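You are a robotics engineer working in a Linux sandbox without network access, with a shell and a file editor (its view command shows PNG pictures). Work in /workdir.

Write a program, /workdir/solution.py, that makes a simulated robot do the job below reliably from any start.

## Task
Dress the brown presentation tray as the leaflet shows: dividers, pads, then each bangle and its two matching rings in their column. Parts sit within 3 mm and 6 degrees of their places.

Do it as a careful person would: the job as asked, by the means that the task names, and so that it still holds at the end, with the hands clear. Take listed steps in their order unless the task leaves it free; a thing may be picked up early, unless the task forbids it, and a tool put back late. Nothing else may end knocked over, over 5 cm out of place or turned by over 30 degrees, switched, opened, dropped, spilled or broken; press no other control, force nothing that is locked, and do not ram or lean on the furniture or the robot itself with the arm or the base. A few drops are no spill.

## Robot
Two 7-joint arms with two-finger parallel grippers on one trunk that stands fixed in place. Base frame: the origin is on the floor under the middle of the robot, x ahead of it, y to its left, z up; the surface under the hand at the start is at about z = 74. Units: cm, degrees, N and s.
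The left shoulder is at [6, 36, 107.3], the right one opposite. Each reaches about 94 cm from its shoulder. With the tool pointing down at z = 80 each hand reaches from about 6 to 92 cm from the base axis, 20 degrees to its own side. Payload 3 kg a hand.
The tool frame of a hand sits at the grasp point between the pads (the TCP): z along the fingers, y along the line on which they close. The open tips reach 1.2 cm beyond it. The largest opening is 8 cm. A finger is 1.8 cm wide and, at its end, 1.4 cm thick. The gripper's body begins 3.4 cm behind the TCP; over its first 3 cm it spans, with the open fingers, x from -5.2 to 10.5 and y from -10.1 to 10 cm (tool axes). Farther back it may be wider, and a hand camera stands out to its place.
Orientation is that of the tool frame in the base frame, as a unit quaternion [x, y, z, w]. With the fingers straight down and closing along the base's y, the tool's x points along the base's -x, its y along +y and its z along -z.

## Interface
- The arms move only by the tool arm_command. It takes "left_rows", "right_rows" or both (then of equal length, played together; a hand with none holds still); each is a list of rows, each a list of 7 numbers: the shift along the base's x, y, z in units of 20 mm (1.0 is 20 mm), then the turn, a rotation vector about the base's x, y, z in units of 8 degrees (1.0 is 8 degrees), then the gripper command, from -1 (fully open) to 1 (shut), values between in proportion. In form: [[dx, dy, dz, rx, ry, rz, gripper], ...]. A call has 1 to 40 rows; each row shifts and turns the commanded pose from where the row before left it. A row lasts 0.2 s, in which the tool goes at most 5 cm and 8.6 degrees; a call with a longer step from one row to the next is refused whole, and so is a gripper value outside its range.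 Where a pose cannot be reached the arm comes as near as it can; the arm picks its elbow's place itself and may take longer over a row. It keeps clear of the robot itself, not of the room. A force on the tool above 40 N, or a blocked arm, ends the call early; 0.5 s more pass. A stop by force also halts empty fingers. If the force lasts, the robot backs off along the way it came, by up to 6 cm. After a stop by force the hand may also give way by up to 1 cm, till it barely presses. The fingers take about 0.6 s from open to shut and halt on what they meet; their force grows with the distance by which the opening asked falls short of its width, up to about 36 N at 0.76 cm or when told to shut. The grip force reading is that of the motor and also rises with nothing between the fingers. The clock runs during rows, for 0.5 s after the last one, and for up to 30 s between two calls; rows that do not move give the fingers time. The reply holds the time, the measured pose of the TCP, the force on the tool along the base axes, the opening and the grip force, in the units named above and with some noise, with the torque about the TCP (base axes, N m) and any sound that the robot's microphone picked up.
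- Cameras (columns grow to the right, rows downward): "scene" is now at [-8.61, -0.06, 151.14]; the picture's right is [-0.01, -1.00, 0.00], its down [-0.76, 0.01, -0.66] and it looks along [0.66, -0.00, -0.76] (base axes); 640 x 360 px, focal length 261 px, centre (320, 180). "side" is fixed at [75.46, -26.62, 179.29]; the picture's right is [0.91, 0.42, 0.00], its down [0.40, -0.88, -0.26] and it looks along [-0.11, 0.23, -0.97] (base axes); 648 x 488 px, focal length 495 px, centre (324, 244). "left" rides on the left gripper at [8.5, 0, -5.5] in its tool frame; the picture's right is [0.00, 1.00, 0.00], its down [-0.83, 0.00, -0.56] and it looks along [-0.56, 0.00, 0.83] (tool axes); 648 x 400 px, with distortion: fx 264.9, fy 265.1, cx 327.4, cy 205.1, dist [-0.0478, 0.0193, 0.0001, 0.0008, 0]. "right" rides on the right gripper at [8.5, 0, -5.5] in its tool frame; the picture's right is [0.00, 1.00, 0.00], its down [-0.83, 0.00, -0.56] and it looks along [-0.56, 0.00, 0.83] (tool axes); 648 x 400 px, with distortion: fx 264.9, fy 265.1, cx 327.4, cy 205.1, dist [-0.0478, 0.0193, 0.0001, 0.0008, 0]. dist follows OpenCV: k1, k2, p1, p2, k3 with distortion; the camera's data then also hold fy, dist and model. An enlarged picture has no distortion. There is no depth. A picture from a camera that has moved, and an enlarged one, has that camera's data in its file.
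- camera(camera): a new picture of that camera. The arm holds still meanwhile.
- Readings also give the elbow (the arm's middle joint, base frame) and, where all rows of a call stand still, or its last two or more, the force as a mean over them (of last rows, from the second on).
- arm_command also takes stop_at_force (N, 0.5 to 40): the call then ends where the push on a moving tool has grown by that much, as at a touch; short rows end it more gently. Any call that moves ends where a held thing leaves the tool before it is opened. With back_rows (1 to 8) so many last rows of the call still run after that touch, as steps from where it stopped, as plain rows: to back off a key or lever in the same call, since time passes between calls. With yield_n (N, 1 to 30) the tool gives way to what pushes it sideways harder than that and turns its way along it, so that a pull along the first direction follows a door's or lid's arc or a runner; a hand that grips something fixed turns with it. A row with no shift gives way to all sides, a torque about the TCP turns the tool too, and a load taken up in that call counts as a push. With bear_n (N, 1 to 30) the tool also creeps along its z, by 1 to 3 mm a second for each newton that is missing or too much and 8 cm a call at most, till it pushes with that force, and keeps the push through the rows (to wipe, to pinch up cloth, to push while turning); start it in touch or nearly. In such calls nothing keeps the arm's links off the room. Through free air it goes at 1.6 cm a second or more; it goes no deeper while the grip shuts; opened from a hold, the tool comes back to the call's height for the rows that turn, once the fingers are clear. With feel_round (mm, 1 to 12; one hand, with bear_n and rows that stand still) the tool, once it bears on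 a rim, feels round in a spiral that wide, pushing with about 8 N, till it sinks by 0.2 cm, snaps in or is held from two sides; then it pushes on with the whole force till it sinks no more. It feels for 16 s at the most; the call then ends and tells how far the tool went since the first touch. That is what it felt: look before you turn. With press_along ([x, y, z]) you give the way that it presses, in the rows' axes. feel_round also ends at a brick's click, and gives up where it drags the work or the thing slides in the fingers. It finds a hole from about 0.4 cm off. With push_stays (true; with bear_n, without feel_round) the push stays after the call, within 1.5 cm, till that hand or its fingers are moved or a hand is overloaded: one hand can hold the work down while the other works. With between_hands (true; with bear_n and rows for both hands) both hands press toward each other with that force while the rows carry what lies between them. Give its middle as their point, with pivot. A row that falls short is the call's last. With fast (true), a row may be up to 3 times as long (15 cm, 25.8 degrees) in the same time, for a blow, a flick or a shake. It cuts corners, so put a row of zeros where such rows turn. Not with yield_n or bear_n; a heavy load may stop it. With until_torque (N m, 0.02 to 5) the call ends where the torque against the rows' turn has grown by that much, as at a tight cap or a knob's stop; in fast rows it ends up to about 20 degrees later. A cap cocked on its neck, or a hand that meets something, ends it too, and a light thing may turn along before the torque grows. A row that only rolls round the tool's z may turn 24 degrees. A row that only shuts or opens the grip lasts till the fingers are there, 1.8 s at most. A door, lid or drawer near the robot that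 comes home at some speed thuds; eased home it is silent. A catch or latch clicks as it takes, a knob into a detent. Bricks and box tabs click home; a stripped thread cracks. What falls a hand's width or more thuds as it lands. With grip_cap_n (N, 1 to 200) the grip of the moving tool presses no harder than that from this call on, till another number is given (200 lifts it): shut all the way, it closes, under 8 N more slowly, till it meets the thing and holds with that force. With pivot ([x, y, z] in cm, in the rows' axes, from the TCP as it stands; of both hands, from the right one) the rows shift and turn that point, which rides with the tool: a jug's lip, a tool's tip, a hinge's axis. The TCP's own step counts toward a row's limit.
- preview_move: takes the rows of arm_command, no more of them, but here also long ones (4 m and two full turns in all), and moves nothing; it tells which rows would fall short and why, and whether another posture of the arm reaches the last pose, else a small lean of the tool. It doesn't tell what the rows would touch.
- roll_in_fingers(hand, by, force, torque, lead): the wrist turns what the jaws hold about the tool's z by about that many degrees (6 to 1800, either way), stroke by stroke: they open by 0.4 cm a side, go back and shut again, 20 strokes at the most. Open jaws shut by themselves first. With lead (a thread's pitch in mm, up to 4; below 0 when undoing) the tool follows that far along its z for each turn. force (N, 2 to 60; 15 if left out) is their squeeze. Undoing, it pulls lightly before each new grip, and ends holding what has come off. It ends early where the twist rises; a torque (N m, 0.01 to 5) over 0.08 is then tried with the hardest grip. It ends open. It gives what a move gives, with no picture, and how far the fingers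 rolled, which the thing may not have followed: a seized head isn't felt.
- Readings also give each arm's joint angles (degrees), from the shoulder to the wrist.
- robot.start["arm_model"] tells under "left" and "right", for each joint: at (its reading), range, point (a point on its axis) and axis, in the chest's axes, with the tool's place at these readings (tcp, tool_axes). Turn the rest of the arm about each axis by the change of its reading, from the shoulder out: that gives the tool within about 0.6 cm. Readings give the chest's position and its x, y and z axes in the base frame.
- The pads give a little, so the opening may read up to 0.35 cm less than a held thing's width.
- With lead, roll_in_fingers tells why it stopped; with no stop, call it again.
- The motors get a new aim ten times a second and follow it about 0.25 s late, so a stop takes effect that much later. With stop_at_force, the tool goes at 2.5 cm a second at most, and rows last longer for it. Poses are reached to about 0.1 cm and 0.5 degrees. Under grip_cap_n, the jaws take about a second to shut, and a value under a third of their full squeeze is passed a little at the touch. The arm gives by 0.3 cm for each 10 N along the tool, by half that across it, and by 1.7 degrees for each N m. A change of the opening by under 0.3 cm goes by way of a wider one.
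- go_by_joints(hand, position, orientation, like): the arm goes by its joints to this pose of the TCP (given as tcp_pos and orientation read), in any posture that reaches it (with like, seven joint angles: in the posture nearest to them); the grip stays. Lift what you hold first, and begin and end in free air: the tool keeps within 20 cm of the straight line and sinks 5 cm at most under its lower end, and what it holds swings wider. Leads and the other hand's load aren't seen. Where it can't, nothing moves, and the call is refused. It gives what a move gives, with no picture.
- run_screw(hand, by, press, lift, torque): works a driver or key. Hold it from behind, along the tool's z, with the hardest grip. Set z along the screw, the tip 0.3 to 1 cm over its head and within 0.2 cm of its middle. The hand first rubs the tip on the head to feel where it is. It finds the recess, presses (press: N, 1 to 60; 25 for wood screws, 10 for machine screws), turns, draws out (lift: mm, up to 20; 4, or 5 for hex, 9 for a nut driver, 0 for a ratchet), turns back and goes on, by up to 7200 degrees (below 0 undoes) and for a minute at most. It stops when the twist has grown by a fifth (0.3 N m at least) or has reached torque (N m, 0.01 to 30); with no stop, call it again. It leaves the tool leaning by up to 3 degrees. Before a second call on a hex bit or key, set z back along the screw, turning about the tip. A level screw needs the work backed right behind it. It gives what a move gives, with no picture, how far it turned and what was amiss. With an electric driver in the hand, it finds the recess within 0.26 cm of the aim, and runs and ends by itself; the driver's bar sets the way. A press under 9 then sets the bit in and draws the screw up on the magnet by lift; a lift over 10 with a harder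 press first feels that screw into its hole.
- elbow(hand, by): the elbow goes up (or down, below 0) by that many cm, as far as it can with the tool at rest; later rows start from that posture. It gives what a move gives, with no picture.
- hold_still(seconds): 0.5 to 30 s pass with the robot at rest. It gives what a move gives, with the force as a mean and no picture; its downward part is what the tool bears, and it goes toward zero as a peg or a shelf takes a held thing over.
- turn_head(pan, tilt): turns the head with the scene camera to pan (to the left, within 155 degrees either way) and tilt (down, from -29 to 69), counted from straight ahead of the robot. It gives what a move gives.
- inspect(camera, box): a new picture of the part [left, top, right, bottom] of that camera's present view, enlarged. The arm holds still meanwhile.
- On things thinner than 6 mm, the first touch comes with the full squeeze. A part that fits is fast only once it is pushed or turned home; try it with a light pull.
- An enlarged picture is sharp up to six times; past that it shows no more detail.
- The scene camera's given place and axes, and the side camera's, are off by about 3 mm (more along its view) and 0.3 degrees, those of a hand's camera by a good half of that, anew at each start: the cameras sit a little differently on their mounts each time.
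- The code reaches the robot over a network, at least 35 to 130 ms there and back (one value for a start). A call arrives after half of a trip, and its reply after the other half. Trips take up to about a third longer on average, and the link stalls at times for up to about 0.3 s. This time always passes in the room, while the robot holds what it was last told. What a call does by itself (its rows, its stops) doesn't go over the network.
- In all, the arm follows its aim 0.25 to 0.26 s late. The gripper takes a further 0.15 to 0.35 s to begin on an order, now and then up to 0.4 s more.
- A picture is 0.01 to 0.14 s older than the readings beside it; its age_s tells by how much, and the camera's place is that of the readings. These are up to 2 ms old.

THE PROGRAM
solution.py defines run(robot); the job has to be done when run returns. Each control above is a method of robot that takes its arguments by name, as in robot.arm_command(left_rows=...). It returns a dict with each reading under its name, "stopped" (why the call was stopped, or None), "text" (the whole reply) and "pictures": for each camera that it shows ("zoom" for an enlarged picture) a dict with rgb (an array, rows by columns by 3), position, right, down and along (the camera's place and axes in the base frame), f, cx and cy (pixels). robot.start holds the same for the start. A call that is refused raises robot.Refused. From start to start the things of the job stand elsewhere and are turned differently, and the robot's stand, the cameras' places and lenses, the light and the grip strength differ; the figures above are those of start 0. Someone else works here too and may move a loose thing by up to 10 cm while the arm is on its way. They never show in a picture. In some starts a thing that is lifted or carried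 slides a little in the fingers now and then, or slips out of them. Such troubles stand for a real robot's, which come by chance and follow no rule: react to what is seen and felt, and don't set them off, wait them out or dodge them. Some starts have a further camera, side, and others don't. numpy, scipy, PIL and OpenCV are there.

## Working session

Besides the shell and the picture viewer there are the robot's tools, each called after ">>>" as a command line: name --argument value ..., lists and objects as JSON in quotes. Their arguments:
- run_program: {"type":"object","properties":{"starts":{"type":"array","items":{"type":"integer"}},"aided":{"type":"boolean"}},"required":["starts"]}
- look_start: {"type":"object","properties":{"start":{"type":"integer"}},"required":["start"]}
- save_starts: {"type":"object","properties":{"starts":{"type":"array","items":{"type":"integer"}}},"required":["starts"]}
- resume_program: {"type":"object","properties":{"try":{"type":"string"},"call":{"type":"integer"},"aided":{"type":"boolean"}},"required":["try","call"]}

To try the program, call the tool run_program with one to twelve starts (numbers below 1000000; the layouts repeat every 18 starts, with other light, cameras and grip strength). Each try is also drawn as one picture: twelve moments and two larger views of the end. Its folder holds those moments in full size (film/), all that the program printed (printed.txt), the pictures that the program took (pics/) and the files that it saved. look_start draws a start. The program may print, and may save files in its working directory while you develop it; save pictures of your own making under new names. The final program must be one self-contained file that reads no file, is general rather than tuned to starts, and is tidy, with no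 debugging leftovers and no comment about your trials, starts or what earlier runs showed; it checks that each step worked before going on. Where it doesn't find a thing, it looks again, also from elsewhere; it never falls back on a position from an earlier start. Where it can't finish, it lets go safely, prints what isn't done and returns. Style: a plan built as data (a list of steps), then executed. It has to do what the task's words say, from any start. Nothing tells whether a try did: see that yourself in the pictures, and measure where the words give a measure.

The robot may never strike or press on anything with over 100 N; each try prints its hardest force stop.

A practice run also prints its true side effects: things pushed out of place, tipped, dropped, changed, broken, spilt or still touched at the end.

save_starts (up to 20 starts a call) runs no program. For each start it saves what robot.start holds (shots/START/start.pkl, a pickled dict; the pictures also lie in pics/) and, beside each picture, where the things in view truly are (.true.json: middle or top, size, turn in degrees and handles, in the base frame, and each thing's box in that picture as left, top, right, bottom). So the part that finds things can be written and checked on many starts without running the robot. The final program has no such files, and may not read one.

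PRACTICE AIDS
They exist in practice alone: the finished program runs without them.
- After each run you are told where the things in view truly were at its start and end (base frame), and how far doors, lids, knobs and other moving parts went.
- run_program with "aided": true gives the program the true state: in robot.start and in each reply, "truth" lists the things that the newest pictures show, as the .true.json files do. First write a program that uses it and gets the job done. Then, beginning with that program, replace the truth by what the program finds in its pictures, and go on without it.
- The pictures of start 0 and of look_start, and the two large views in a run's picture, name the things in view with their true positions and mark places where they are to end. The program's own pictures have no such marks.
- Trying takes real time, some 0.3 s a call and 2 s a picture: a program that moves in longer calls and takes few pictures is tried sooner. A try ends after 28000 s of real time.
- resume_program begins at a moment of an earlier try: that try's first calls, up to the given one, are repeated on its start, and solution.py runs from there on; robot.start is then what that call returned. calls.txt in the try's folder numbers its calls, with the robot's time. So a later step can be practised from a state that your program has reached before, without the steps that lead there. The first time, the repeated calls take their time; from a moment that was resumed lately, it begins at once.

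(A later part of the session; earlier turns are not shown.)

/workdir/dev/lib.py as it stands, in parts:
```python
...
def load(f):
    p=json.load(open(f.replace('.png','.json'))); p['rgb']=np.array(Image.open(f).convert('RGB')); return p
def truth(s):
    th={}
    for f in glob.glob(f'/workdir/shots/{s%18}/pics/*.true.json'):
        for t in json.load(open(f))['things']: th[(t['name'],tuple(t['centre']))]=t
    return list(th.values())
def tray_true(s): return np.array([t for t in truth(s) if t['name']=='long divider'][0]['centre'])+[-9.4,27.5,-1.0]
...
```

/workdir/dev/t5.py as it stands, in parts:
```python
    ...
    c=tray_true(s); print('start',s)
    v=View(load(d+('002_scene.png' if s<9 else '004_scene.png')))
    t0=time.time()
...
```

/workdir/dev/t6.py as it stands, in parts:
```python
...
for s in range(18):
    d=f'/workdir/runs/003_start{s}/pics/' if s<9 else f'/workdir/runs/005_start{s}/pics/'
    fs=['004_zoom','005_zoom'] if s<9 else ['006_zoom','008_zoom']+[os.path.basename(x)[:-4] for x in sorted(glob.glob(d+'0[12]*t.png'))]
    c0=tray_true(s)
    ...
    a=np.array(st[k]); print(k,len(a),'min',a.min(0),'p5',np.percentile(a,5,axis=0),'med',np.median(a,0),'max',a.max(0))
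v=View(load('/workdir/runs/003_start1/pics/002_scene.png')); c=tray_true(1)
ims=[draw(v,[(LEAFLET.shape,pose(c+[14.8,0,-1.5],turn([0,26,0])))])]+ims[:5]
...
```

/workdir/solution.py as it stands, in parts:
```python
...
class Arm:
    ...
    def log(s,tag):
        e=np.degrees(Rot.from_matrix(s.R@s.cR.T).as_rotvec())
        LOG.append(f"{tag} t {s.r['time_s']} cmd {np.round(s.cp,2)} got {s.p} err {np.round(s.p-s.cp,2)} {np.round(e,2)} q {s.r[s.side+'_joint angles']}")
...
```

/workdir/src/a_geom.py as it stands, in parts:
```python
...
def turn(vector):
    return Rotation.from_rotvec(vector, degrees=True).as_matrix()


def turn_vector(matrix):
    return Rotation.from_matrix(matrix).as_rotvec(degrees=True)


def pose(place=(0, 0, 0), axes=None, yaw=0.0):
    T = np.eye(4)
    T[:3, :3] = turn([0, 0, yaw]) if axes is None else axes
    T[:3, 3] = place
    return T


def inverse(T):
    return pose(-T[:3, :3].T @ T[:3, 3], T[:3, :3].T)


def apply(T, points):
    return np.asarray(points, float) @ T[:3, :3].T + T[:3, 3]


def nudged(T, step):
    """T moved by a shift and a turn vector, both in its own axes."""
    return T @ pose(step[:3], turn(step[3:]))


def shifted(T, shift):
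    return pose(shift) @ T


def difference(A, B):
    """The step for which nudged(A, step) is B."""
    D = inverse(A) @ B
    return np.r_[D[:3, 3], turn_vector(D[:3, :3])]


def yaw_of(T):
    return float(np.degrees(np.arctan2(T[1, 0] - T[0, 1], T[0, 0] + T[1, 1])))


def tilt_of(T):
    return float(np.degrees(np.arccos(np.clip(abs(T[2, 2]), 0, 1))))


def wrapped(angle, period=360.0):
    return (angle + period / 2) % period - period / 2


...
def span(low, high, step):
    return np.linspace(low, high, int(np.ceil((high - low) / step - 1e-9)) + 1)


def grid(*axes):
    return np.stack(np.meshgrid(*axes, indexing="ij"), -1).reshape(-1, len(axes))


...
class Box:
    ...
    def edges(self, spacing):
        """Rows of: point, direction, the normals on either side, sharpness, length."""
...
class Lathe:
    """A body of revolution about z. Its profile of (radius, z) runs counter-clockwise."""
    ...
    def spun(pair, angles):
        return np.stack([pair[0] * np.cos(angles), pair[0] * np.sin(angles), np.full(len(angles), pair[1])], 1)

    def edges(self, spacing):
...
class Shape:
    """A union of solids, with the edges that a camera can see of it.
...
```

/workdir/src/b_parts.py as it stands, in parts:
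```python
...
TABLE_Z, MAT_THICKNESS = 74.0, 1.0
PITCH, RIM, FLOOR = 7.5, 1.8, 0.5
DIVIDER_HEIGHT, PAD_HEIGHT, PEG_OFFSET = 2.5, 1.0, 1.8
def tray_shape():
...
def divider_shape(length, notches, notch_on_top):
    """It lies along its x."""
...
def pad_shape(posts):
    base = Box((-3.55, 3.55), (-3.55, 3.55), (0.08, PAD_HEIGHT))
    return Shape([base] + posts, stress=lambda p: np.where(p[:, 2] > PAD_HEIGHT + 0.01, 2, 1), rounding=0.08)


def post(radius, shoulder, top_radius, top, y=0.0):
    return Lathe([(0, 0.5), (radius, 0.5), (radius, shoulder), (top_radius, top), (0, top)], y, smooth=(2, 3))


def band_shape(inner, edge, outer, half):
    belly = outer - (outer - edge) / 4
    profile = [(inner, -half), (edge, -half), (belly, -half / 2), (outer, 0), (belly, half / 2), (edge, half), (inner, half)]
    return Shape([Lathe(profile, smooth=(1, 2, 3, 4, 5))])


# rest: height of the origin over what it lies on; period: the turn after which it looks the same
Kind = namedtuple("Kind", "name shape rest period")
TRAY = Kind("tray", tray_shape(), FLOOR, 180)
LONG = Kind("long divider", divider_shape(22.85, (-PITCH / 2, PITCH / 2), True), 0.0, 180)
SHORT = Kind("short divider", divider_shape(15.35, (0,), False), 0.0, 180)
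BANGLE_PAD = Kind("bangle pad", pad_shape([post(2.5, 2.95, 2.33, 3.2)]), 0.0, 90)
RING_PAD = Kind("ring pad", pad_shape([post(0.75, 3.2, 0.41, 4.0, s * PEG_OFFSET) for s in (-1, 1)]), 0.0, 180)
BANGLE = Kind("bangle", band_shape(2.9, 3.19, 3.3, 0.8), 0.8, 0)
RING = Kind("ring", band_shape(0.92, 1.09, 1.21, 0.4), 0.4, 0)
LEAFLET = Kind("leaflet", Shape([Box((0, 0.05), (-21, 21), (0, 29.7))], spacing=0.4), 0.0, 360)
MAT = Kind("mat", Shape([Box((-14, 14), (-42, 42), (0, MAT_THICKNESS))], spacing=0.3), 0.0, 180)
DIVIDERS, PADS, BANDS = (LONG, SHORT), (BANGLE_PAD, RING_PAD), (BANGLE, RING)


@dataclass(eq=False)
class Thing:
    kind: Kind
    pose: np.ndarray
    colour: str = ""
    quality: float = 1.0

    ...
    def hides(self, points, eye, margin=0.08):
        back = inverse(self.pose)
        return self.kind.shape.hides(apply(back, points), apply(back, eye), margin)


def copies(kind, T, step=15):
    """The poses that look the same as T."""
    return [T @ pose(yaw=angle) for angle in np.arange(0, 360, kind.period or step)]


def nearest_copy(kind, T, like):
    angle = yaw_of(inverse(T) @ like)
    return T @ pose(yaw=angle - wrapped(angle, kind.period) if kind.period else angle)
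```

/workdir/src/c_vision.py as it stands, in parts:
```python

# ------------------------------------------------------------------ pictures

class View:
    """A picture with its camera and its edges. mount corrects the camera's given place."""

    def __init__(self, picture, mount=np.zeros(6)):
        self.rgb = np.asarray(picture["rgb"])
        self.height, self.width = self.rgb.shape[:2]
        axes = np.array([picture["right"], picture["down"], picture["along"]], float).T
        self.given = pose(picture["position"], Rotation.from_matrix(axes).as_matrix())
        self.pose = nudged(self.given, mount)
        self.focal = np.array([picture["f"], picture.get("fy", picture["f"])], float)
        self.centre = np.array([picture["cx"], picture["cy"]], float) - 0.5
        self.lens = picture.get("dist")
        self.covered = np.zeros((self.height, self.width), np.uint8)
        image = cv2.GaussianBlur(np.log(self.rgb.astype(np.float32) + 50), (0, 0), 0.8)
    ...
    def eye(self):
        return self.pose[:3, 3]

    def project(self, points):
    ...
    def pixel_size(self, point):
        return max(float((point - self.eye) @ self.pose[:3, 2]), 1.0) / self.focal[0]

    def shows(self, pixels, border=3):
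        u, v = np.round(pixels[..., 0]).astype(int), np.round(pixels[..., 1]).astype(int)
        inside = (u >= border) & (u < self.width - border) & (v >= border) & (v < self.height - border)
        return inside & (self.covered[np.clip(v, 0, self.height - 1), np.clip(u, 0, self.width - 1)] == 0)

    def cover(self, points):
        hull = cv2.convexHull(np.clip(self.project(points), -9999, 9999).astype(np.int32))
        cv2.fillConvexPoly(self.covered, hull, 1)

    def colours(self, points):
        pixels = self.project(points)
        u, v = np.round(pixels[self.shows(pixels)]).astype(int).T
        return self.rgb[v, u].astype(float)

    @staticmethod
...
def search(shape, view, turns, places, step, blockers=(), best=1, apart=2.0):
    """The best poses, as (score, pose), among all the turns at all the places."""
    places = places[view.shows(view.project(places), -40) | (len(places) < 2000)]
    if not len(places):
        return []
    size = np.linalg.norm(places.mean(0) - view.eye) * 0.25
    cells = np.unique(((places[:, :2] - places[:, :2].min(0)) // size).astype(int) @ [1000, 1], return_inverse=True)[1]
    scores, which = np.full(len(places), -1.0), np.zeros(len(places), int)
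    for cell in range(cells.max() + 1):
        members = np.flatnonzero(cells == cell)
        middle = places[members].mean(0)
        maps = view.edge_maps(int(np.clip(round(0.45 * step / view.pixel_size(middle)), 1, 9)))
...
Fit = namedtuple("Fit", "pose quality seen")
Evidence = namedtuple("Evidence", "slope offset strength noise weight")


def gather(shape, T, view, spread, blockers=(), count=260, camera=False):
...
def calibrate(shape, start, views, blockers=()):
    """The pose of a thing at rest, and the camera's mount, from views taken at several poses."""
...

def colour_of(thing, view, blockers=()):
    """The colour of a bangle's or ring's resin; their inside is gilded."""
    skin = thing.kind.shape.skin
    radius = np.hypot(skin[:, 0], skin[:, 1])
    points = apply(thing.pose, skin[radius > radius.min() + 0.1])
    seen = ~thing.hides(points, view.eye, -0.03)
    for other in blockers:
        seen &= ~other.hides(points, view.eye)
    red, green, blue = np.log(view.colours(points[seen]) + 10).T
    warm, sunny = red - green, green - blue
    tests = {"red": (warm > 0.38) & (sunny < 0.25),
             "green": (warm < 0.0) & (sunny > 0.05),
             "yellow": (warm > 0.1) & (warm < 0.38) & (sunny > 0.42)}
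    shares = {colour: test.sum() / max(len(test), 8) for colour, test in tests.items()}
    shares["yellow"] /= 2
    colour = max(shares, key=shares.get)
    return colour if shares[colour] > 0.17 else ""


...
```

View /workdir/dev/m1.png

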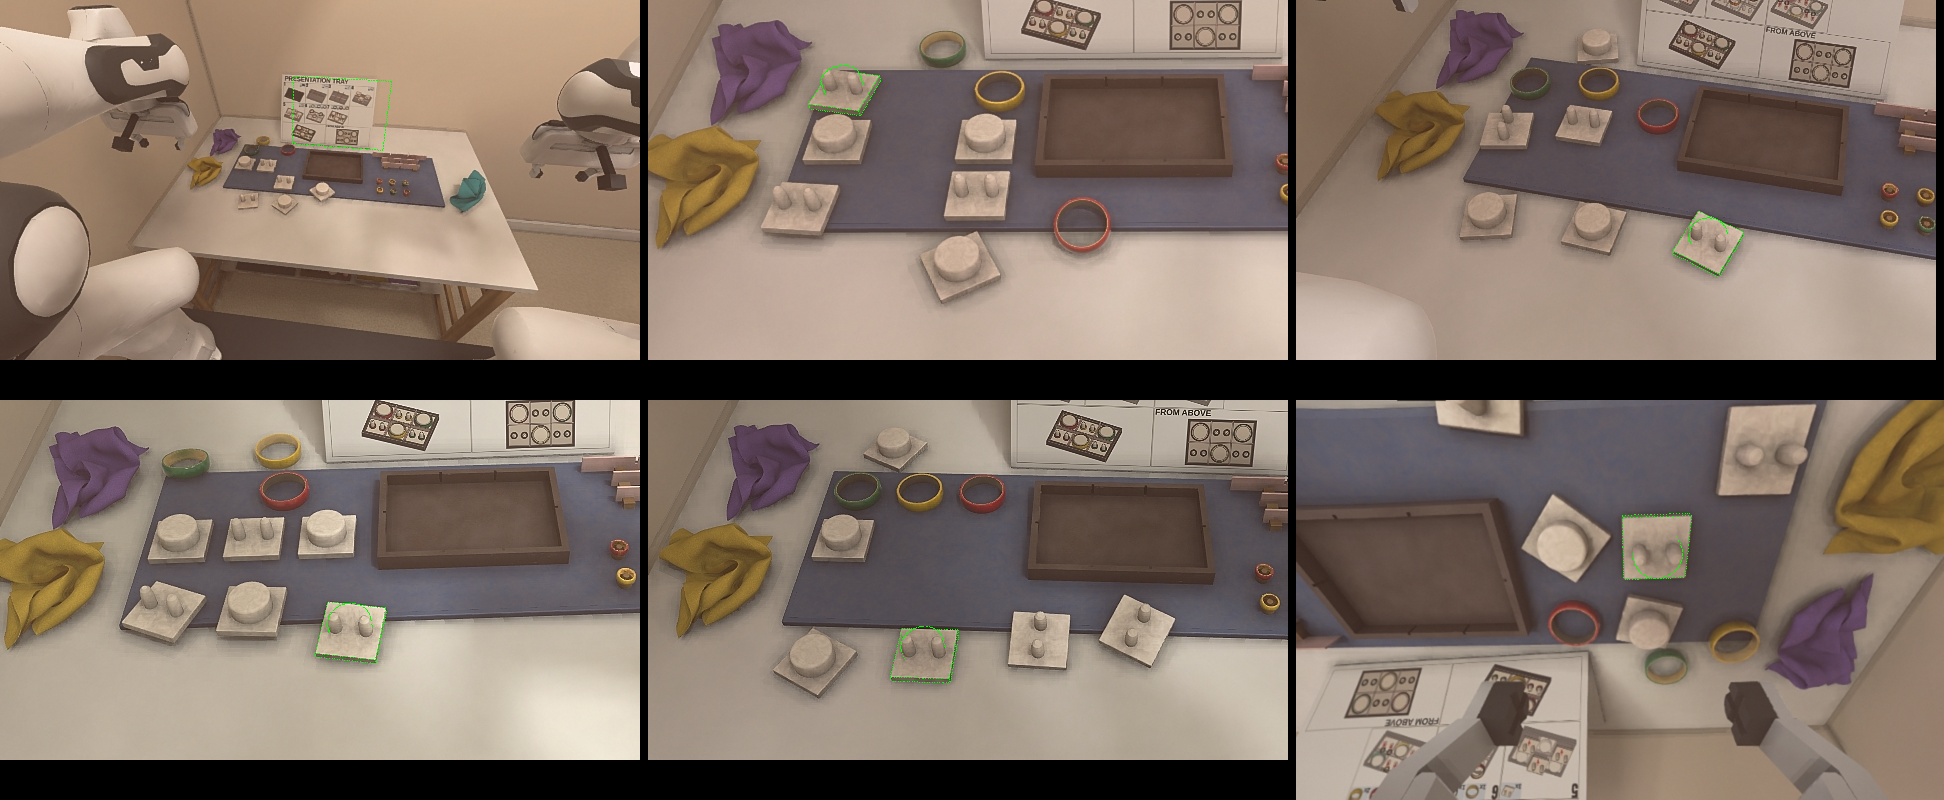

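```bash
cd /workdir && python - <<'EOF'
p='src/b_parts.py'; s=open(p).read()
a=s.index('# rest: height'); b=s.index('DIVIDERS, PADS, BANDS')
s=s[:a]+'''# rest: height of the origin over what it lies on; period: the turn after which it looks the same
Kind = namedtuple("Kind", "name shape rest period colours")
RESINS = ("red", "yellow", "green")
LONG = Kind("long divider", divider_shape(22.85, (-PITCH / 2, PITCH / 2), True), 0.0, 180, ("pink",))
SHORT = Kind("short divider", divider_shape(15.35, (0,), False), 0.0, 180, ("pink",))
BANGLE_PAD = Kind("bangle pad", pad_shape([post(2.5, 2.95, 2.33, 3.2)]), 0.0, 90, ("cream",))
RING_PAD = Kind("ring pad", pad_shape([post(0.75, 3.2, 0.41, 4.0, s * PEG_OFFSET) for s in (-1, 1)]), 0.0, 180, ("cream",))
BANGLE = Kind("bangle", band_shape(2.9, 3.19, 3.3, 0.8), 0.8, 0, RESINS)
RING = Kind("ring", band_shape(0.92, 1.09, 1.21, 0.4), 0.4, 0, RESINS)
TRAY = Kind("tray", tray_shape(), FLOOR, 180, ())
LEAFLET = Kind("leaflet", Shape([Box((0, 0.05), (-21, 21), (0, 29.7))], spacing=0.4), 0.0, 360, ())
MAT = Kind("mat", Shape([Box((-13.9, 13.9), (-42, 42), (0, MAT_THICKNESS))], spacing=0.3), 0.0, 180, ())
'''+s[b:]
s=s.replace('''DIVIDERS, PADS, BANDS = (LONG, SHORT), (BANGLE_PAD, RING_PAD), (BANGLE, RING)
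''','''DIVIDERS, PADS, BANDS = (LONG, SHORT), (BANGLE_PAD, RING_PAD), (BANGLE, RING)

# Ranges of log(red / green) and log(green / blue) against white, and the share of a thing that has to show them.
TINTS = {"red": ((0.3, 2.0), (-0.3, 0.17), 0.17),
         "yellow": ((0.02, 0.3), (0.33, 2.0), 0.34),
         "green": ((-2.0, -0.06), (-0.03, 0.6), 0.17),
         "pink": ((0.07, 0.27), (-0.12, 0.12), 0.45),
         "cream": ((-0.15, 0.15), (-0.13, 0.17), 0.6)}
''')
open(p,'w').write(s)

p='src/c_vision.py'; s=open(p).read()
s=s[:s.index('\n\ndef colour_of')]
s=s.replace('''class View:
    """A picture with its camera and its edges. mount corrects the camera's given place."""

    def __init__(self, picture, mount=np.zeros(6)):
        self.rgb = np.asarray(picture["rgb"])
''','''def tones(rgb):
    """log(red / green), log(green / blue) and log(green) of each pixel."""
    red, green, blue = np.moveaxis(np.log(np.asarray(rgb, np.float32) + 10), -1, 0)
    return np.stack([red - green, green - blue, green], -1)


def white_of(picture):
    """A camera's colour cast, from the bright part of a wide picture."""
    pixels = np.asarray(picture["rgb"])[::4, ::4].reshape(-1, 3)
    pixels = tones(pixels[pixels.max(1) <= max(250, np.median(pixels.max(1)))])
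    return np.median(pixels[pixels[:, 2] >= np.percentile(pixels[:, 2], 85)], 0) * [1, 1, 0]


class View:
    """A picture with its camera and its edges. mount corrects the camera's given place."""

    def __init__(self, picture, mount, white):
        self.rgb = np.asarray(picture["rgb"])
        self.tones = tones(cv2.GaussianBlur(self.rgb, (0, 0), 0.6)) - white
''')
s=s.replace('''    def colours(self, points):
        pixels = self.project(points)
        u, v = np.round(pixels[self.shows(pixels)]).astype(int).T
        return self.rgb[v, u].astype(float)
''','''    def tinted(self, colour):
        (a, b), (c, d), _ = TINTS[colour]
        return (self.tones[..., 0] > a) & (self.tones[..., 0] < b) & (self.tones[..., 1] > c) & (self.tones[..., 1] < d)

    def sample(self, image, points, blockers=()):
        """The image's values at those of the points that are in sight."""
        pixels = self.project(points)
        seen = self.shows(pixels)
        for other in blockers:
            seen &= ~other.hides(points, self.eye)
        u, v = np.round(pixels[seen]).astype(int).T
        return image[v, u]
''')
s=s.replace('''    places = places[view.shows(view.project(places), -40) | (len(places) < 2000)]
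''','''    places = places[view.shows(view.project(places), -40)]
''')
s+='''

def colour_of(thing, view, blockers):
    """The colour that the thing shows, or "" where its surface doesn't look as it should."""
    kind, skin = thing.kind, thing.kind.shape.skin
    radius = np.hypot(skin[:, 0], skin[:, 1])
    if kind is BANGLE_PAD:
        top = view.sample(view.tones[..., 2], apply(thing.pose, skin[(skin[:, 2] > 3.1) & (radius < 2)]), blockers)
        if len(top) > 20 and np.ptp(np.percentile(top, [5, 95])) > 0.13:
            return ""
    points = apply(thing.pose, skin[radius > radius.min() + 0.1] if kind in BANDS else skin)
    points = points[~thing.hides(points, view.eye, -0.03)]
    shares = {}
    for colour in kind.colours:
        mask = view.tinted(colour)
        inside = view.sample(mask, points, blockers)
        shares[colour] = inside.sum() / max(len(inside), 8) / TINTS[colour][2]
        if kind in BANDS:
            around = apply(thing.pose, Lathe.spun((radius.max() + 0.7, 0), np.arange(0, 6.2, 0.2)))
            shares[colour] *= view.sample(mask, around, [thing]).sum() < 12
    colour = max(shares, key=shares.get)
    return colour if shares[colour] > 1 else ""


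def turns_of(kind, any_way):
    """How a thing may lie: as it usually does, or any way that it can come to rest."""
    step = 4 if kind in DIVIDERS else 8
    level = [turn([0, 0, angle]) for angle in np.arange(0, kind.period or 1, step)]
    if not any_way:
        return level
    if kind in DIVIDERS:
        return level + [turn([0, 0, angle]) @ turn([90, 0, 0]) for angle in range(0, 360, step)]
    tilts, ways = ((25, 50, 90), 30) if kind in BANDS else ((20,), 60)
    leans = [turn(turn([0, 0, way]) @ [tilt, 0, 0]) for tilt in tilts for way in range(0, 360, ways)]
    return level + [lean @ axes for lean in leans for axes in level]


def spot(kind, view, places, step, blockers=(), count=4, any_way=False):
    """The things of a kind that the view shows at any of the places, best first."""
    size = float(kind.shape.high[:2].max())
    reach = int(min(size, 3.5 if kind in BANDS else 1.5) / view.pixel_size(places.mean(0))) + 1
    tinted = np.any([view.tinted(colour) for colour in kind.colours], 0).astype(np.uint8)
    near = cv2.dilate(cv2.medianBlur(tinted, 3), np.ones((2 * reach + 1, 2 * reach + 1), np.uint8))
    places = places[view.shows(view.project(places))]
    places = places[view.sample(near, places) > 0]
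    lean = 3 if kind in DIVIDERS else 8
    found = []
    for _, T in search(kind.shape, view, turns_of(kind, any_way), places, step, blockers, count, min(size, 2.0)):
        fit = refine(kind.shape, T, [view], (0.6, 0.6, 0.7, lean, lean, 4), blockers)
        thing = Thing(kind, fit.pose, quality=fit.quality * min(1.0, fit.seen / 0.5))
        thing.colour = colour_of(thing, view, blockers) if thing.quality > CREDIBLE else ""
        if thing.colour:
            found.append(thing)
    return sorted(found, key=lambda thing: -thing.quality)


def clash(a, b):
    """Whether two sightings claim the same room."""
    if np.linalg.norm(a.place - b.place) > 25:
        return False
    margin = 0.5 if a.kind in DIVIDERS and b.kind in DIVIDERS else 0.1
    return max(a.holds(b.points, margin).mean(), b.holds(a.points, margin).mean()) > 0.15
'''
s=s.replace('''Evidence = namedtuple("Evidence", "slope offset strength noise weight")
''','''Evidence = namedtuple("Evidence", "slope offset strength noise weight")
CREDIBLE = 0.38
''')
open(p,'w').write(s)
EOF
cat > src/d_hand.py <<'EOF'


# ------------------------------------------------------------------ the hands
# A hand's pose has its origin at the TCP, z back along the fingers, y along the line on which they
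# close and x away from the camera.

FLIP = np.diag([-1.0, 1.0, -1.0])
UP = np.array([0.0, 0.0, 1.0])
CAMERA, SIGHT = np.array([-8.5, 0.0, 5.5]), np.array([0.56, 0.0, -0.83])
TIPS, WIDEST, FULL_STRETCH = 1.2, 8.0, 71.2
BODY = [Box((-2.6, 2.6), (-10.2, 10.2), (3.5, 12)), Box((-11, -2), (-1.6, 1.6), (5, 10.5)),
        Box((2, 5.4), (-4, 4), (4.5, 8.5)), Box((-7.5, 7.5), (-7.5, 7.5), (11, 26))]


class Trouble(Exception):
    """Something didn't go as planned."""


def finger(opening, side):
    pieces = ((0.0, 1.45, (-TIPS, 0.8)), (0.4, 2.05, (0.8, 2.1)), (0.0, 2.65, (2.1, 3.5)))
    return [Box((-0.9, 0.9), (side * (opening / 2 + a), side * (opening / 2 + b)), z) for a, b, z in pieces]


def corners_of(boxes, margin=0.0):
    return np.vstack([grid(*zip(box.low - margin, box.high + margin)) for box in boxes])


class Hand:
    def __init__(self, robot, side):
        self.robot, self.side, self.sign = robot, side, 1 if side == "left" else -1
        self.shoulder = np.array(robot.start["chest position"]) + [6, 36 * self.sign, 0]
        self.home = pose(self.shoulder + [34, 6 * self.sign, 3])
        self.white = white_of(robot.start["pictures"][side])
        self.mount = np.zeros(6)
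        self.tray = None
        self.read(robot.start)
        self.aim, self.opening = self.pose, min(self.width, WIDEST)

    def read(self, reply):
        axes = Rotation.from_quat(reply[self.side + "_orientation"]).as_matrix()
        self.pose = pose(reply[self.side + "_tcp_pos"], axes @ FLIP)
        self.width = reply[self.side + "_width"]
        self.force = np.array(reply[self.side + "_contact_force"])
        self.moment = np.array(reply[self.side + "_moment"])

    @property
    def place(self):
        return self.pose[:3, 3]

    # What the arm can do.

    def bearing(self, point):
        return float(np.degrees(np.arctan2(point[1] - self.shoulder[1], point[0] - self.shoulder[0])))

    def twist(self, H):
        """The last joint's angle from the middle of its range."""
        return wrapped(yaw_of(H) - self.bearing(H[:3, 3]) + 45 * self.sign)

    def heading(self, H):
        """The yaw, counted the way that the last joint has to turn."""
        return self.twist(H) + self.bearing(H[:3, 3]) - 45 * self.sign

    def stretch(self, H):
        """The distance from the shoulder to the wrist."""
        flange = H[:3, 3] + 20.7 * H[:3, 2] - self.shoulder
        along = flange @ H[:3, 2]
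        return float(np.hypot(along, np.linalg.norm(flange - along * H[:3, 2]) - 8.8))

    def reaches(self, H):
        return 22 < self.stretch(H) < FULL_STRETCH and abs(self.twist(H)) < 145

    def path(self, A, B, stride):
        """The poses after A up to B, a row apart."""
        yaws = np.array([self.heading(A), self.heading(B)])
        tilts = np.array([turn_vector(H[:3, :3] @ turn([0, 0, -yaw])) for H, yaw in zip((A, B), yaws)])
        angle = np.hypot(np.ptp(yaws), np.linalg.norm(tilts[1] - tilts[0]))
        count = int(max(np.linalg.norm(B[:3, 3] - A[:3, 3]) / stride, angle / 7.5)) + 1
        shares = [np.array([1 - k / count, k / count]) for k in range(1, count + 1)]
        return [pose(s @ [A[:3, 3], B[:3, 3]], turn(s @ tilts) @ turn([0, 0, s @ yaws])) for s in shares]

    def rows(self, poses):
        grip = float(np.clip(1 - 2 * self.opening / WIDEST, -1, 1))
        return [[*map(float, (B[:3, 3] - A[:3, 3]) / 2), *map(float, turn_vector(B[:3, :3] @ A[:3, :3].T) / 8), grip]
                for A, B in zip(poses, poses[1:])]

    def can_follow(self, targets):
        poses = [self.aim]
        for target in targets:
            poses += self.path(poses[-1], target, 100)[::-8][::-1]
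        try:
            reply = self.robot.preview_move(**{self.side + "_rows": self.rows(poses)})
        except self.robot.Refused:
            return True
        return "fall short" not in reply["text"]

    # Moves.

    def play(self, poses, **options):
        """Runs the poses as rows, and keeps track of the pose that the arm is aiming at."""
        reply = self.robot.arm_command(**{self.side + "_rows": self.rows([self.aim] + poses)}, **options)
        self.read(reply)
        start, self.aim = self.aim, poses[-1]
        if reply["stopped"] or "bear_n" in options:
            self.aim = self.pose
            return reply["stopped"]
        error = difference(self.aim, self.pose)
        if np.linalg.norm(error[:3]) > 0.7 or np.linalg.norm(error[3:]) > 3:
            self.aim = self.pose
            raise Trouble(f"the {self.side} arm fell short")
        if np.linalg.norm(difference(start, self.aim)[:3]) > 1 and np.linalg.norm(self.force) < 2.5:
            self.aim = nudged(self.aim, 0.3 * error)
        return None

    def go(self, *targets, stride=3.5, rest=0):
        """Moves through free air."""
        poses = []
        for target in targets:
            poses += self.path(poses[-1] if poses else self.aim, target, stride)
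        poses += poses[-1:] * rest
        for first in range(0, len(poses), 40):
            stopped = self.play(poses[first:first + 40])
            if stopped:
                raise Trouble(stopped.split(";")[0])

    def feel(self, target, force=4.0):
        """Moves slowly to the target, or till it touches something. Tells whether it did."""
        start = self.aim
        stride = max(0.25, np.linalg.norm(target[:3, 3] - start[:3, 3]) / 30)
        stopped = self.play(self.path(start, target, stride)[:39] + [target], stop_at_force=force)
        if stopped:
            way = target[:3, 3] - start[:3, 3]
            share = np.clip((self.place - start[:3, 3]) @ way / (way @ way + 1e-9), 0, 1)
            on_line = nudged(start, share * difference(start, target))
            if np.linalg.norm(on_line[:3, 3] - self.place) < 0.4:
                self.aim = on_line
        return bool(stopped)

    def grip(self, opening, **options):
        self.opening = opening
        self.play([self.aim], **options)

    def look(self):
        """A picture from the hand's camera, with the fingers masked."""
        view = View(self.robot.camera(camera=self.side)["pictures"][self.side], self.mount, self.white)
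        for side in (-1, 1):
            view.cover(apply(self.pose, corners_of(finger(self.width, side), 0.1)))
        return view
EOF
cat > src/e_bench.py <<'EOF'


# ------------------------------------------------------------------ what is known about the bench

WORK_AREA = ((-34, 28), (-48, 54))      # where things are looked for, in the tray's axes
HAND_ROOM = (47, 60)                    # to either side of the tray: where hands prefer to stay, and have to


class Bench:
    def __init__(self, robot, plan):
        self.robot, self.plan = robot, plan
        self.white, self.mount = white_of(robot.start["pictures"]["scene"]), np.zeros(6)
        self.tray = self.mat = self.leaflet = None
        self.loose, self.placed = [], {}

    def things(self, but=None):
        everything = [self.tray, self.mat, self.leaflet, *self.placed.values(), *self.loose]
        return [thing for thing in everything if thing and thing is not but]

    def blockers(self, but=None):
        return [thing for thing in self.things(but) if thing is not self.mat]

    @property
    def table(self):
        return self.tray.place[2] - FLOOR - MAT_THICKNESS

    def places(self, xs, ys, step, lift=0.0):
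        """A grid in the tray's axes, laid on the table, the mat and the tray's floor."""
        points = apply(self.tray.pose, grid(span(*xs, step), span(*ys, step), [-FLOOR / 2]))
        in_tray = self.tray.holds(points)
        points[:, 2] = self.table + MAT_THICKNESS / 2
        on_mat = self.mat.holds(points) if self.mat else 0.5
        points[:, 2] = self.table + MAT_THICKNESS * on_mat + FLOOR * in_tray + lift
        return points

    def places_near(self, point, radius, step, lift):
        x, y, _ = apply(inverse(self.tray.pose), point)
        return self.places((x - radius, x + radius), (y - radius, y + radius), step, lift)

    # The scene camera.

    def overview(self):
        return View(self.robot.camera(camera="scene")["pictures"]["scene"], self.mount, self.white)

    def zoom(self, overview, points):
        pixels = overview.project(points)
        low = np.clip(pixels.min(0) - 3, 0, [overview.width - 24, overview.height - 24])
        high = np.clip(pixels.max(0) + 3, low + 24, [overview.width, overview.height])
        reply = self.robot.inspect(camera="scene", box=[int(v) for v in (*low, *high)])
        return View(reply["pictures"]["zoom"], self.mount, self.white)

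    def find_tray(self):
        """Looks for the tray, turning the head if need be."""
        self.mount = np.zeros(6)
        floor = TABLE_Z + MAT_THICKNESS + FLOOR
        turns = [turn([0, 0, angle]) for angle in range(-45, 46, 3)]
        for head in (None, (0, 50), (25, 45), (-25, 45)):
            if head:
                self.robot.turn_head(pan=head[0], tilt=head[1])
            overview = self.overview()
            places = grid(span(35, 95, 0.6), span(-35, 35, 0.6), [floor])
            for _, rough in search(TRAY.shape, overview, turns, places, 0.6, best=3, apart=4):
                view = self.zoom(overview, apply(rough, TRAY.shape.corners * [1.8, 1.5, 1]))
                near = rough[:3, 3] + grid(span(-3, 3, 0.2), span(-3, 3, 0.2), [0])
                close = [turn([0, 0, yaw_of(rough) + angle]) for angle in range(-4, 5, 2)]
                for _, T in search(TRAY.shape, view, close, near, 0.2):
                    fit = refine(TRAY.shape, T, [view], (0.4, 0.4, 0.02, 0.05, 0.05, 1.5), self.placed.values())
                    if fit.quality > 0.45:
                        self.tray = Thing(TRAY, fit.pose)
                        self.find_furniture(overview)
                        return overview
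        raise Trouble("the tray isn't to be seen")

    def find_furniture(self, view):
        """The mat and the leaflet, which the hands have to keep clear of."""
        def best(kind, turns, xs, doubt):
            places = apply(self.tray.pose, grid(span(*xs, 0.5), span(-16, 16, 0.5), [-FLOOR - MAT_THICKNESS]))
            for _, T in search(kind.shape, view, [self.tray.pose[:3, :3] @ axes for axes in turns], places, 0.5):
                fit = refine(kind.shape, T, [view], doubt)
                return Thing(kind, fit.pose) if fit.quality > CREDIBLE else None

        self.mat = best(MAT, [np.eye(3)], (-8, 6), (0.5, 0.5, 0.05, 0.05, 0.05, 0.5))
        leans = [turn([0, 0, yaw]) @ turn([0, lean, 0]) for yaw in range(-12, 13, 3) for lean in range(17, 36, 3)]
        self.leaflet = best(LEAFLET, leans, (9, 32), (0.5, 0.5, 0.3, 0.5, 3, 2))

    def correct(self, tray, overview):
        """Moves what the scene camera has found, and its mount, to agree with a closer look at the tray."""
        shift = pose(tray[:3, 3] - self.tray.place)
        self.mount = difference(overview.given, shift @ overview.pose)
        for thing in (self.mat, self.leaflet):
            if thing:
                thing.pose = shift @ thing.pose
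        self.tray.pose = tray

    def survey(self, kinds, any_way=False):
        """Finds the loose things of these kinds in enlarged pictures of the work area."""
        self.loose = [thing for thing in self.loose if thing.kind not in kinds]
        overview, found = self.overview(), []
        xs, ys = (np.linspace(*limits, count + 1) for limits, count in zip(WORK_AREA, (2, 3)))
        for x, y in itertools.product(zip(xs, xs[1:]), zip(ys, ys[1:])):
            view = self.zoom(overview, apply(self.tray.pose, grid(x + np.array([-5, 8]), y + np.array([-9, 9]), [-1.5])))
            for kind in kinds:
                step = 0.25 if kind is RING else 0.4
                places = self.places(x, y, step, kind.rest + (0.7 if kind is RING else 0))
                found += spot(kind, view, places, step, self.blockers(), 9 if kind is RING else 5, any_way)
        self.take_in(found)

    def take_in(self, found):
        """Keeps the best sightings that are still wanted and leave room for each other."""
        for thing in sorted(found, key=lambda thing: -thing.quality):
            solid = self.loose + list(self.placed.values()) + [self.tray] * (thing.kind in DIVIDERS)
            if self.missing(thing.kind, thing.colour) > 0 and not any(clash(thing, other) for other in solid):
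                self.loose.append(thing)

    def matching(self, kind, colour):
        return [thing for thing in self.loose if thing.kind is kind and thing.colour == colour]

    def missing(self, kind, colour):
        wanted = [step for step in self.plan if step.kind is kind and step.colour == colour and step.name not in self.placed]
        return len(wanted) - len(self.matching(kind, colour))

    # Room for a hand.

    def points_near(self, point, but=None, radius=19.0):
        points = np.vstack([thing.points for thing in self.things(but)])
        distance = np.linalg.norm(points[:, :2] - point[:2], axis=1)
        return points[(distance < 9) | ((distance < radius) & (points[:, 2] > point[2] + 0.5))]

    def crowding(self, H, opening, points):
        """How far a hand at H comes into the room that it should leave to the things and the table."""
        boxes = finger(opening, -1) + finger(opening, 1) + BODY
        margins = np.array([0.2] * 6 + [0.8, 1.5, 1.0, 1.5])
        low, high = np.array([box.low for box in boxes]), np.array([box.high for box in boxes])
        local = apply(inverse(H), points)[:, None]
        gaps = np.maximum(low - local, local - high).max(2).min(0, initial=9.0)
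        corners = apply(H, np.where(grid(*[[0, 1]] * 3)[:, None], high, low))
        gaps = np.minimum(gaps, corners[..., 2].min(0) - self.table)
        aside = np.abs(apply(inverse(self.tray.pose), corners)[..., 1]).max()
        return np.maximum(margins - gaps, 0).sum() + 0.02 * max(aside - HAND_ROOM[0], 0) + max(aside - HAND_ROOM[1], 0)
EOF
cat > src/f_planner.py <<'EOF'


# ------------------------------------------------------------------ how to take a thing and put it down

# frame: the hand in the thing's axes; taking: the same, with a roll that the thing follows when gripped;
# width: of what is between the fingers; wide, slack: the opening before gripping and after letting go
Grasp = namedtuple("Grasp", "frame taking width wide slack cost")
Move = namedtuple("Move", "cost hand grasp pick put")

# Each hold: the middle of the contact, the hand's yaw and how far the tips reach below the contact.
HOLDS = {LONG.name: ([((0, 0, 1.7), 0, 0.8)], 0.3, 1.9, 1.3),
         SHORT.name: ([((-2.0, 0, 1.7), 0, 0.8)], 0.3, 1.9, 1.3),
         BANGLE_PAD.name: ([((0, 0, 2.3), 45, 0.6)], 5.0, 7.0, 5.45),
         RING_PAD.name: ([((0, PEG_OFFSET, 2.3), yaw, 0.8) for yaw in (90, -90)], 1.5, 3.6, 2.4),
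         BANGLE.name: ([((0, 0, 0), 0, 0.45)], 6.6, 8.0, 7.3),
         RING.name: ([((0, 0, 0), 0, 0.5)], 2.42, 3.6, 3.1)}

# How far over its place a thing is let go, because the fingers find no room lower down.
DROP = {BANGLE.name: 1.2, RING.name: 0.15}


def grasps(kind):
    holds, width, wide, slack = HOLDS[kind.name]
    rolls = (0, -4, 4, -8, 8) if kind in DIVIDERS else (0,)
    for (contact, yaw, depth), lean, roll in itertools.product(holds, (0, -8, 8, -16, 16, -24, 24, -32, 32), rolls):
        at, fingers = pose(contact, yaw=yaw), pose(axes=turn([0, lean, 0])) @ pose([0, 0, TIPS - depth])
        cost = abs(lean) * (0.2 if kind is BANGLE_PAD else 0.1) + 0.6 * abs(roll)
        yield Grasp(at @ fingers, at @ pose(axes=turn([roll, 0, 0])) @ fingers, width, wide, slack, cost)


class Planner:
    def __init__(self, bench, hands):
        self.bench, self.hands = bench, hands
        self.blocked = []

    def pose_cost(self, hand, H, opening, points):
        if not hand.reaches(H):
            return np.inf
        failed = sum(np.linalg.norm(H[:3, 3] - B[:3, 3]) < 2.5 and abs(wrapped(yaw_of(H) - yaw_of(B), 180)) < 25
                     for B in self.blocked)
        return (10 * self.bench.crowding(H, opening, points) + 3 * failed + 0.3 * max(hand.stretch(H) - 68, 0)
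                + (hand.twist(H) / 150) ** 4 + 0.01 * abs(H[1, 3] - hand.shoulder[1]))

    def moves(self, thing, goal):
        """The ways to bring the thing to the goal in one go, best first."""
        kind = thing.kind
        release = shifted(goal, UP * DROP.get(kind.name, 0))
        here, there = (self.bench.points_near(T[:3, 3], thing) for T in (thing.pose, goal))
        moves = []
        for grasp, hand in itertools.product(sorted(grasps(kind), key=lambda grasp: grasp.cost), self.hands):
            if len(moves) > 3 and grasp.cost > sorted(move.cost for move in moves)[3]:
                break
            picks = [(self.pose_cost(hand, T @ grasp.taking, grasp.wide, here), T @ grasp.taking) for T in copies(kind, thing.pose)]
            if min(cost for cost, _ in picks) == np.inf:
                continue
            puts = [(self.pose_cost(hand, T @ grasp.frame, grasp.slack, there), T @ grasp.frame) for T in copies(kind, release)]
            for (a, pick), (b, put) in itertools.product(picks, puts):
                if a + b < np.inf:
                    turning = abs(hand.heading(pick) - hand.heading(put)) + abs(hand.heading(pick) - hand.heading(hand.aim)) / 2
                    moves.append(Move(grasp.cost + a + b + 0.003 * turning, hand, grasp, pick, put))
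        return sorted(moves, key=lambda move: move.cost)

    def free_spots(self, thing):
        """Level places with room all round, near the tray's front."""
        bench, spots = self.bench, []
        others = np.vstack([other.points for other in bench.things(thing) if other is not bench.mat])
        size = np.linalg.norm(thing.kind.shape.high[:2])
        for place in bench.places((-30, -12), (-18, 18), 3, thing.kind.rest):
            level = np.ptp(bench.places_near(place, size + 1.5, 1, 0)[:, 2]) < 0.3
            if level and np.linalg.norm(others[:, :2] - place[:2], axis=1).min() > size + 3.5:
                spots.append(pose(place, bench.tray.pose[:3, :3]))
        return sorted(spots, key=lambda T: np.linalg.norm(T[:3, 3] - bench.tray.place))

    def first_leg(self, thing, goal):
        """The best moves, and their end: the goal, or a free spot from which the thing is better taken there."""
        direct = self.moves(thing, goal)
        if thing.kind in DIVIDERS or (direct and direct[0].grasp.cost < 2):
            return direct, goal
        for spot in self.free_spots(thing)[:1]:
            start, first = thing.pose, self.moves(thing, spot)
            thing.pose = spot
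            second = self.moves(thing, goal)
            thing.pose = start
            if first and second and (not direct or first[0].cost + second[0].cost + 1 < direct[0].cost):
                return first, spot
        return direct, goal

    def viewpoint(self, hand, target, distance, yaw=0.0, least_lean=0):
        """A free pose from which the hand's camera looks at the target, or None."""
        bearing = hand.bearing(target)
        points = self.bench.points_near(target, radius=35)
        for lean, extra in itertools.product(range(least_lean, 50, 8), (0, -30, 30)):
            axes = turn([0, 0, bearing]) @ turn([0, -lean, 0]) @ turn([0, 0, yaw + extra])
            H = pose(target - axes @ (CAMERA + distance * SIGHT), axes)
            if hand.reaches(H) and self.bench.crowding(H, WIDEST, points) < 0.3:
                return H
        return None

    def route(self, hand, target, height, carried=None):
        """Waypoints to the target: up to the height, across, round the leaflet if need be, and down."""
        start, end = (shifted(H, UP * max(height - H[2, 3], 0)) for H in (hand.aim, target))
        points = self.bench.leaflet.points if self.bench.leaflet else np.zeros((0, 3))
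        back = -12 * self.bench.tray.pose[:3, 0]
        routes = [[start, *before, *after, end] for before in ([], [shifted(start, back)]) for after in ([], [shifted(end, back)])]

        def cost(route):
            poses = [H for A, B in zip(route, route[1:]) for H in hand.path(A, B, 3)]
            return (max(self.bench.crowding(H, hand.opening, points) for H in poses) + 0.1 * len(route)
                    + max(max(hand.stretch(H) for H in poses) - FULL_STRETCH, 0))

        waypoints = [hand.aim] + min(routes, key=cost) + [target]
        return [B for A, B in zip(waypoints, waypoints[1:]) if not np.allclose(A, B, atol=0.02)] or [target]
EOF
cat > src/g_job.py <<'EOF'


# ------------------------------------------------------------------ the plan

# goal: the part's pose in the tray's axes; needs: the steps that have to be done before
Step = namedtuple("Step", "name kind colour goal needs")


def make_plan():
    """The leaflet's steps. Each column has a bangle in one row and its two rings in the other."""
    columns = [("left", PITCH, "red", PITCH / 2), ("middle", 0.0, "yellow", -PITCH / 2), ("right", -PITCH, "green", PITCH / 2)]
    sides = [("left", 1), ("right", -1)]
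    plan = [Step("long divider", LONG, "pink", pose(yaw=90), [])]
    plan += [Step(f"{side} short divider", SHORT, "pink", pose([0, s * PITCH / 2, 0]), ["long divider"]) for side, s in sides]
    dividers = [step.name for step in plan]
    plan += [Step(f"{name} bangle pad", BANGLE_PAD, "cream", pose([x, y, 0]), dividers) for name, y, _, x in columns]
    plan += [Step(f"{name} ring pad", RING_PAD, "cream", pose([-x, y, 0]), dividers) for name, y, _, x in columns]
    plan += [Step(f"{colour} bangle", BANGLE, colour, pose([x, y, PAD_HEIGHT + BANGLE.rest]), [f"{name} bangle pad"])
             for name, y, colour, x in columns]
    plan += [Step(f"{side} {colour} ring", RING, colour, pose([-x, y + s * PEG_OFFSET, PAD_HEIGHT + RING.rest]), [f"{name} ring pad"])
             for name, y, colour, x in columns for side, s in sides]
    return plan


# ------------------------------------------------------------------ doing it

ATTEMPTS = 5
CARRY_HEIGHT = 5.5                      # of the lowest point of a load, over the tray's floor
TOLERANCE = (0.25, 4.0)                 # cm and degrees

# Over its place: the height of a thing's origin where it first can touch something.
ENTRY = {LONG.name: RIM, SHORT.name: RIM, BANGLE_PAD.name: DIVIDER_HEIGHT, RING_PAD.name: DIVIDER_HEIGHT,
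         BANGLE.name: 2.2, RING.name: 3.0}


class Job:
    def __init__(self, robot, plan):
        self.hands = [Hand(robot, "left"), Hand(robot, "right")]
        self.bench = Bench(robot, plan)
        self.planner = Planner(self.bench, self.hands)

    # Getting about.

    def travel(self, hand, target, hang=TIPS + 1.5):
        """Takes the hand to the target, high enough for what hangs below it; the other hand makes way."""
        for other in self.hands:
            if other is not hand:
                self.park(other)
        height = self.bench.tray.place[2] + CARRY_HEIGHT + hang
        hand.go(*self.planner.route(hand, target, height), stride=3.5 if hand.opening else 2.5, rest=2)

    def park(self, hand):
        if np.linalg.norm(hand.place - hand.home[:3, 3]) > 2:
            if self.bench.tray:
                hand.go(*self.planner.route(hand, hand.home, self.bench.tray.place[2] + 14))
            else:
                hand.go(shifted(hand.aim, UP * max(hand.home[2, 3] - 10 - hand.place[2], 0)), hand.home)

    def clear_view(self):
        for hand in self.hands:
            self.park(hand)

    # Finding things.

    def measure_tray(self, hand):
        """Looks at the tray from several sides, which also tells how the hand's camera sits."""
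        bench, views = self.bench, []
        hand.opening = WIDEST
        for distance, yaw, lean in ((21, 75 * hand.sign, 0), (24, 0, 0), (19, -75 * hand.sign, 0), (19, -110 * hand.sign, 24)):
            H = self.planner.viewpoint(hand, bench.tray.place + RIM * UP, distance, yaw, lean)
            if H is not None and hand.can_follow([H]):
                self.travel(hand, H)
                views.append(hand.look())
        if len(views) < 2:
            raise Trouble(f"the {hand.side} hand can't look at the tray")
        contents = list(bench.placed.values())
        rough = refine(TRAY.shape, bench.tray.pose, views, (0.8, 0.8, 0.4, 0.1, 0.1, 1.0), contents)
        level = pose(rough.pose[:3, 3], yaw=yaw_of(rough.pose))
        fit, mount = calibrate(TRAY.shape, level, views, contents)
        if fit.quality < CREDIBLE:
            raise Trouble(f"the {hand.side} hand doesn't see the tray where the head does")
        hand.tray, hand.mount = fit.pose, mount

    def prepare(self):
        self.clear_view()
        overview = self.bench.find_tray()
        for hand in self.hands:
            self.measure_tray(hand)
            self.bench.correct(hand.tray, overview)
        self.clear_view()
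        self.bench.survey(DIVIDERS + PADS + BANDS)

    def sight(self, thing, view):
        """Where the view shows the thing, or None. It may have been moved."""
        bench, kind = self.bench, thing.kind
        blockers = bench.blockers(thing)
        step = 0.2 if kind is RING else 0.3
        for radius, any_way in ((2.0, False), (12.0, False), (4.0, True)):
            places = thing.place + grid(span(-radius, radius, step), span(-radius, radius, step), [-1.5, 0, 1.5] if any_way else [0])
            found = spot(kind, view, places, step, blockers, 2 if radius < 3 else 5, any_way)
            found = [seen for seen in found if seen.colour == thing.colour and not any(clash(seen, other) for other in blockers)]
            if found and found[0].quality > (0.5 if radius < 3 else 0.45):
                return found[0]
        return None

    def find(self, step):
        """A loose thing for the step: one that is known, or else one that a new look shows."""
        bench = self.bench
        if bench.missing(step.kind, step.colour) > 0:
            self.clear_view()
            bench.survey((step.kind,))
        things = bench.matching(step.kind, step.colour)
        if not things:
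            raise Trouble("it isn't to be seen")
        goal = apply(bench.tray.pose, step.goal[:3, 3])
        return min(things, key=lambda thing: np.linalg.norm(thing.place - goal))

    # Taking a thing.

    def choose(self, thing, goal):
        moves, end = self.planner.first_leg(thing, goal)
        for move in moves[:8]:
            if move.hand.can_follow([shifted(move.pick, 8 * UP), move.pick, shifted(move.pick, 6 * UP), shifted(move.put, 6 * UP), move.put]):
                return move, end
        raise Trouble("no hand can bring it there")

    def approach(self, thing, goal):
        """Brings a hand close over the thing, looking on the way. Gives the move and where it ends."""
        for _ in range(4):
            move, end = self.choose(thing, goal)
            hand, kind = move.hand, thing.kind
            hand.opening = WIDEST
            self.travel(hand, shifted(move.pick, 9 * UP))
            far = hand.look()
            seen = self.sight(thing, far)
            if not seen:
                self.bench.loose.remove(thing)
                raise Trouble("it isn't where it was")
            change = difference(thing.pose, nearest_copy(kind, seen.pose, thing.pose))
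            thing.pose = seen.pose
            if np.linalg.norm(change[:3]) > 2 or np.linalg.norm(change[3:]) > 10:
                continue
            like = move.pick @ inverse(move.grasp.taking)
            hand.opening = move.grasp.wide
            hand.go(shifted(nearest_copy(kind, thing.pose, like) @ move.grasp.taking, 4 * UP), rest=3)
            near, blockers = hand.look(), self.bench.blockers(thing)
            fit = refine(kind.shape, thing.pose, [far, near], (0.3, 0.3, 0.5, 3, 3, 2), blockers)
            if refine(kind.shape, fit.pose, [near], (0.05, 0.05, 0.05, 0.5, 0.5, 0.5), blockers).quality > CREDIBLE:
                thing.pose = nearest_copy(kind, fit.pose, like)
                return move._replace(pick=thing.pose @ move.grasp.taking), end
        raise Trouble("it doesn't show clearly")

    def take(self, thing, move):
        hand, grasp = move.hand, move.grasp
        hand.go(shifted(move.pick, 3 * UP))
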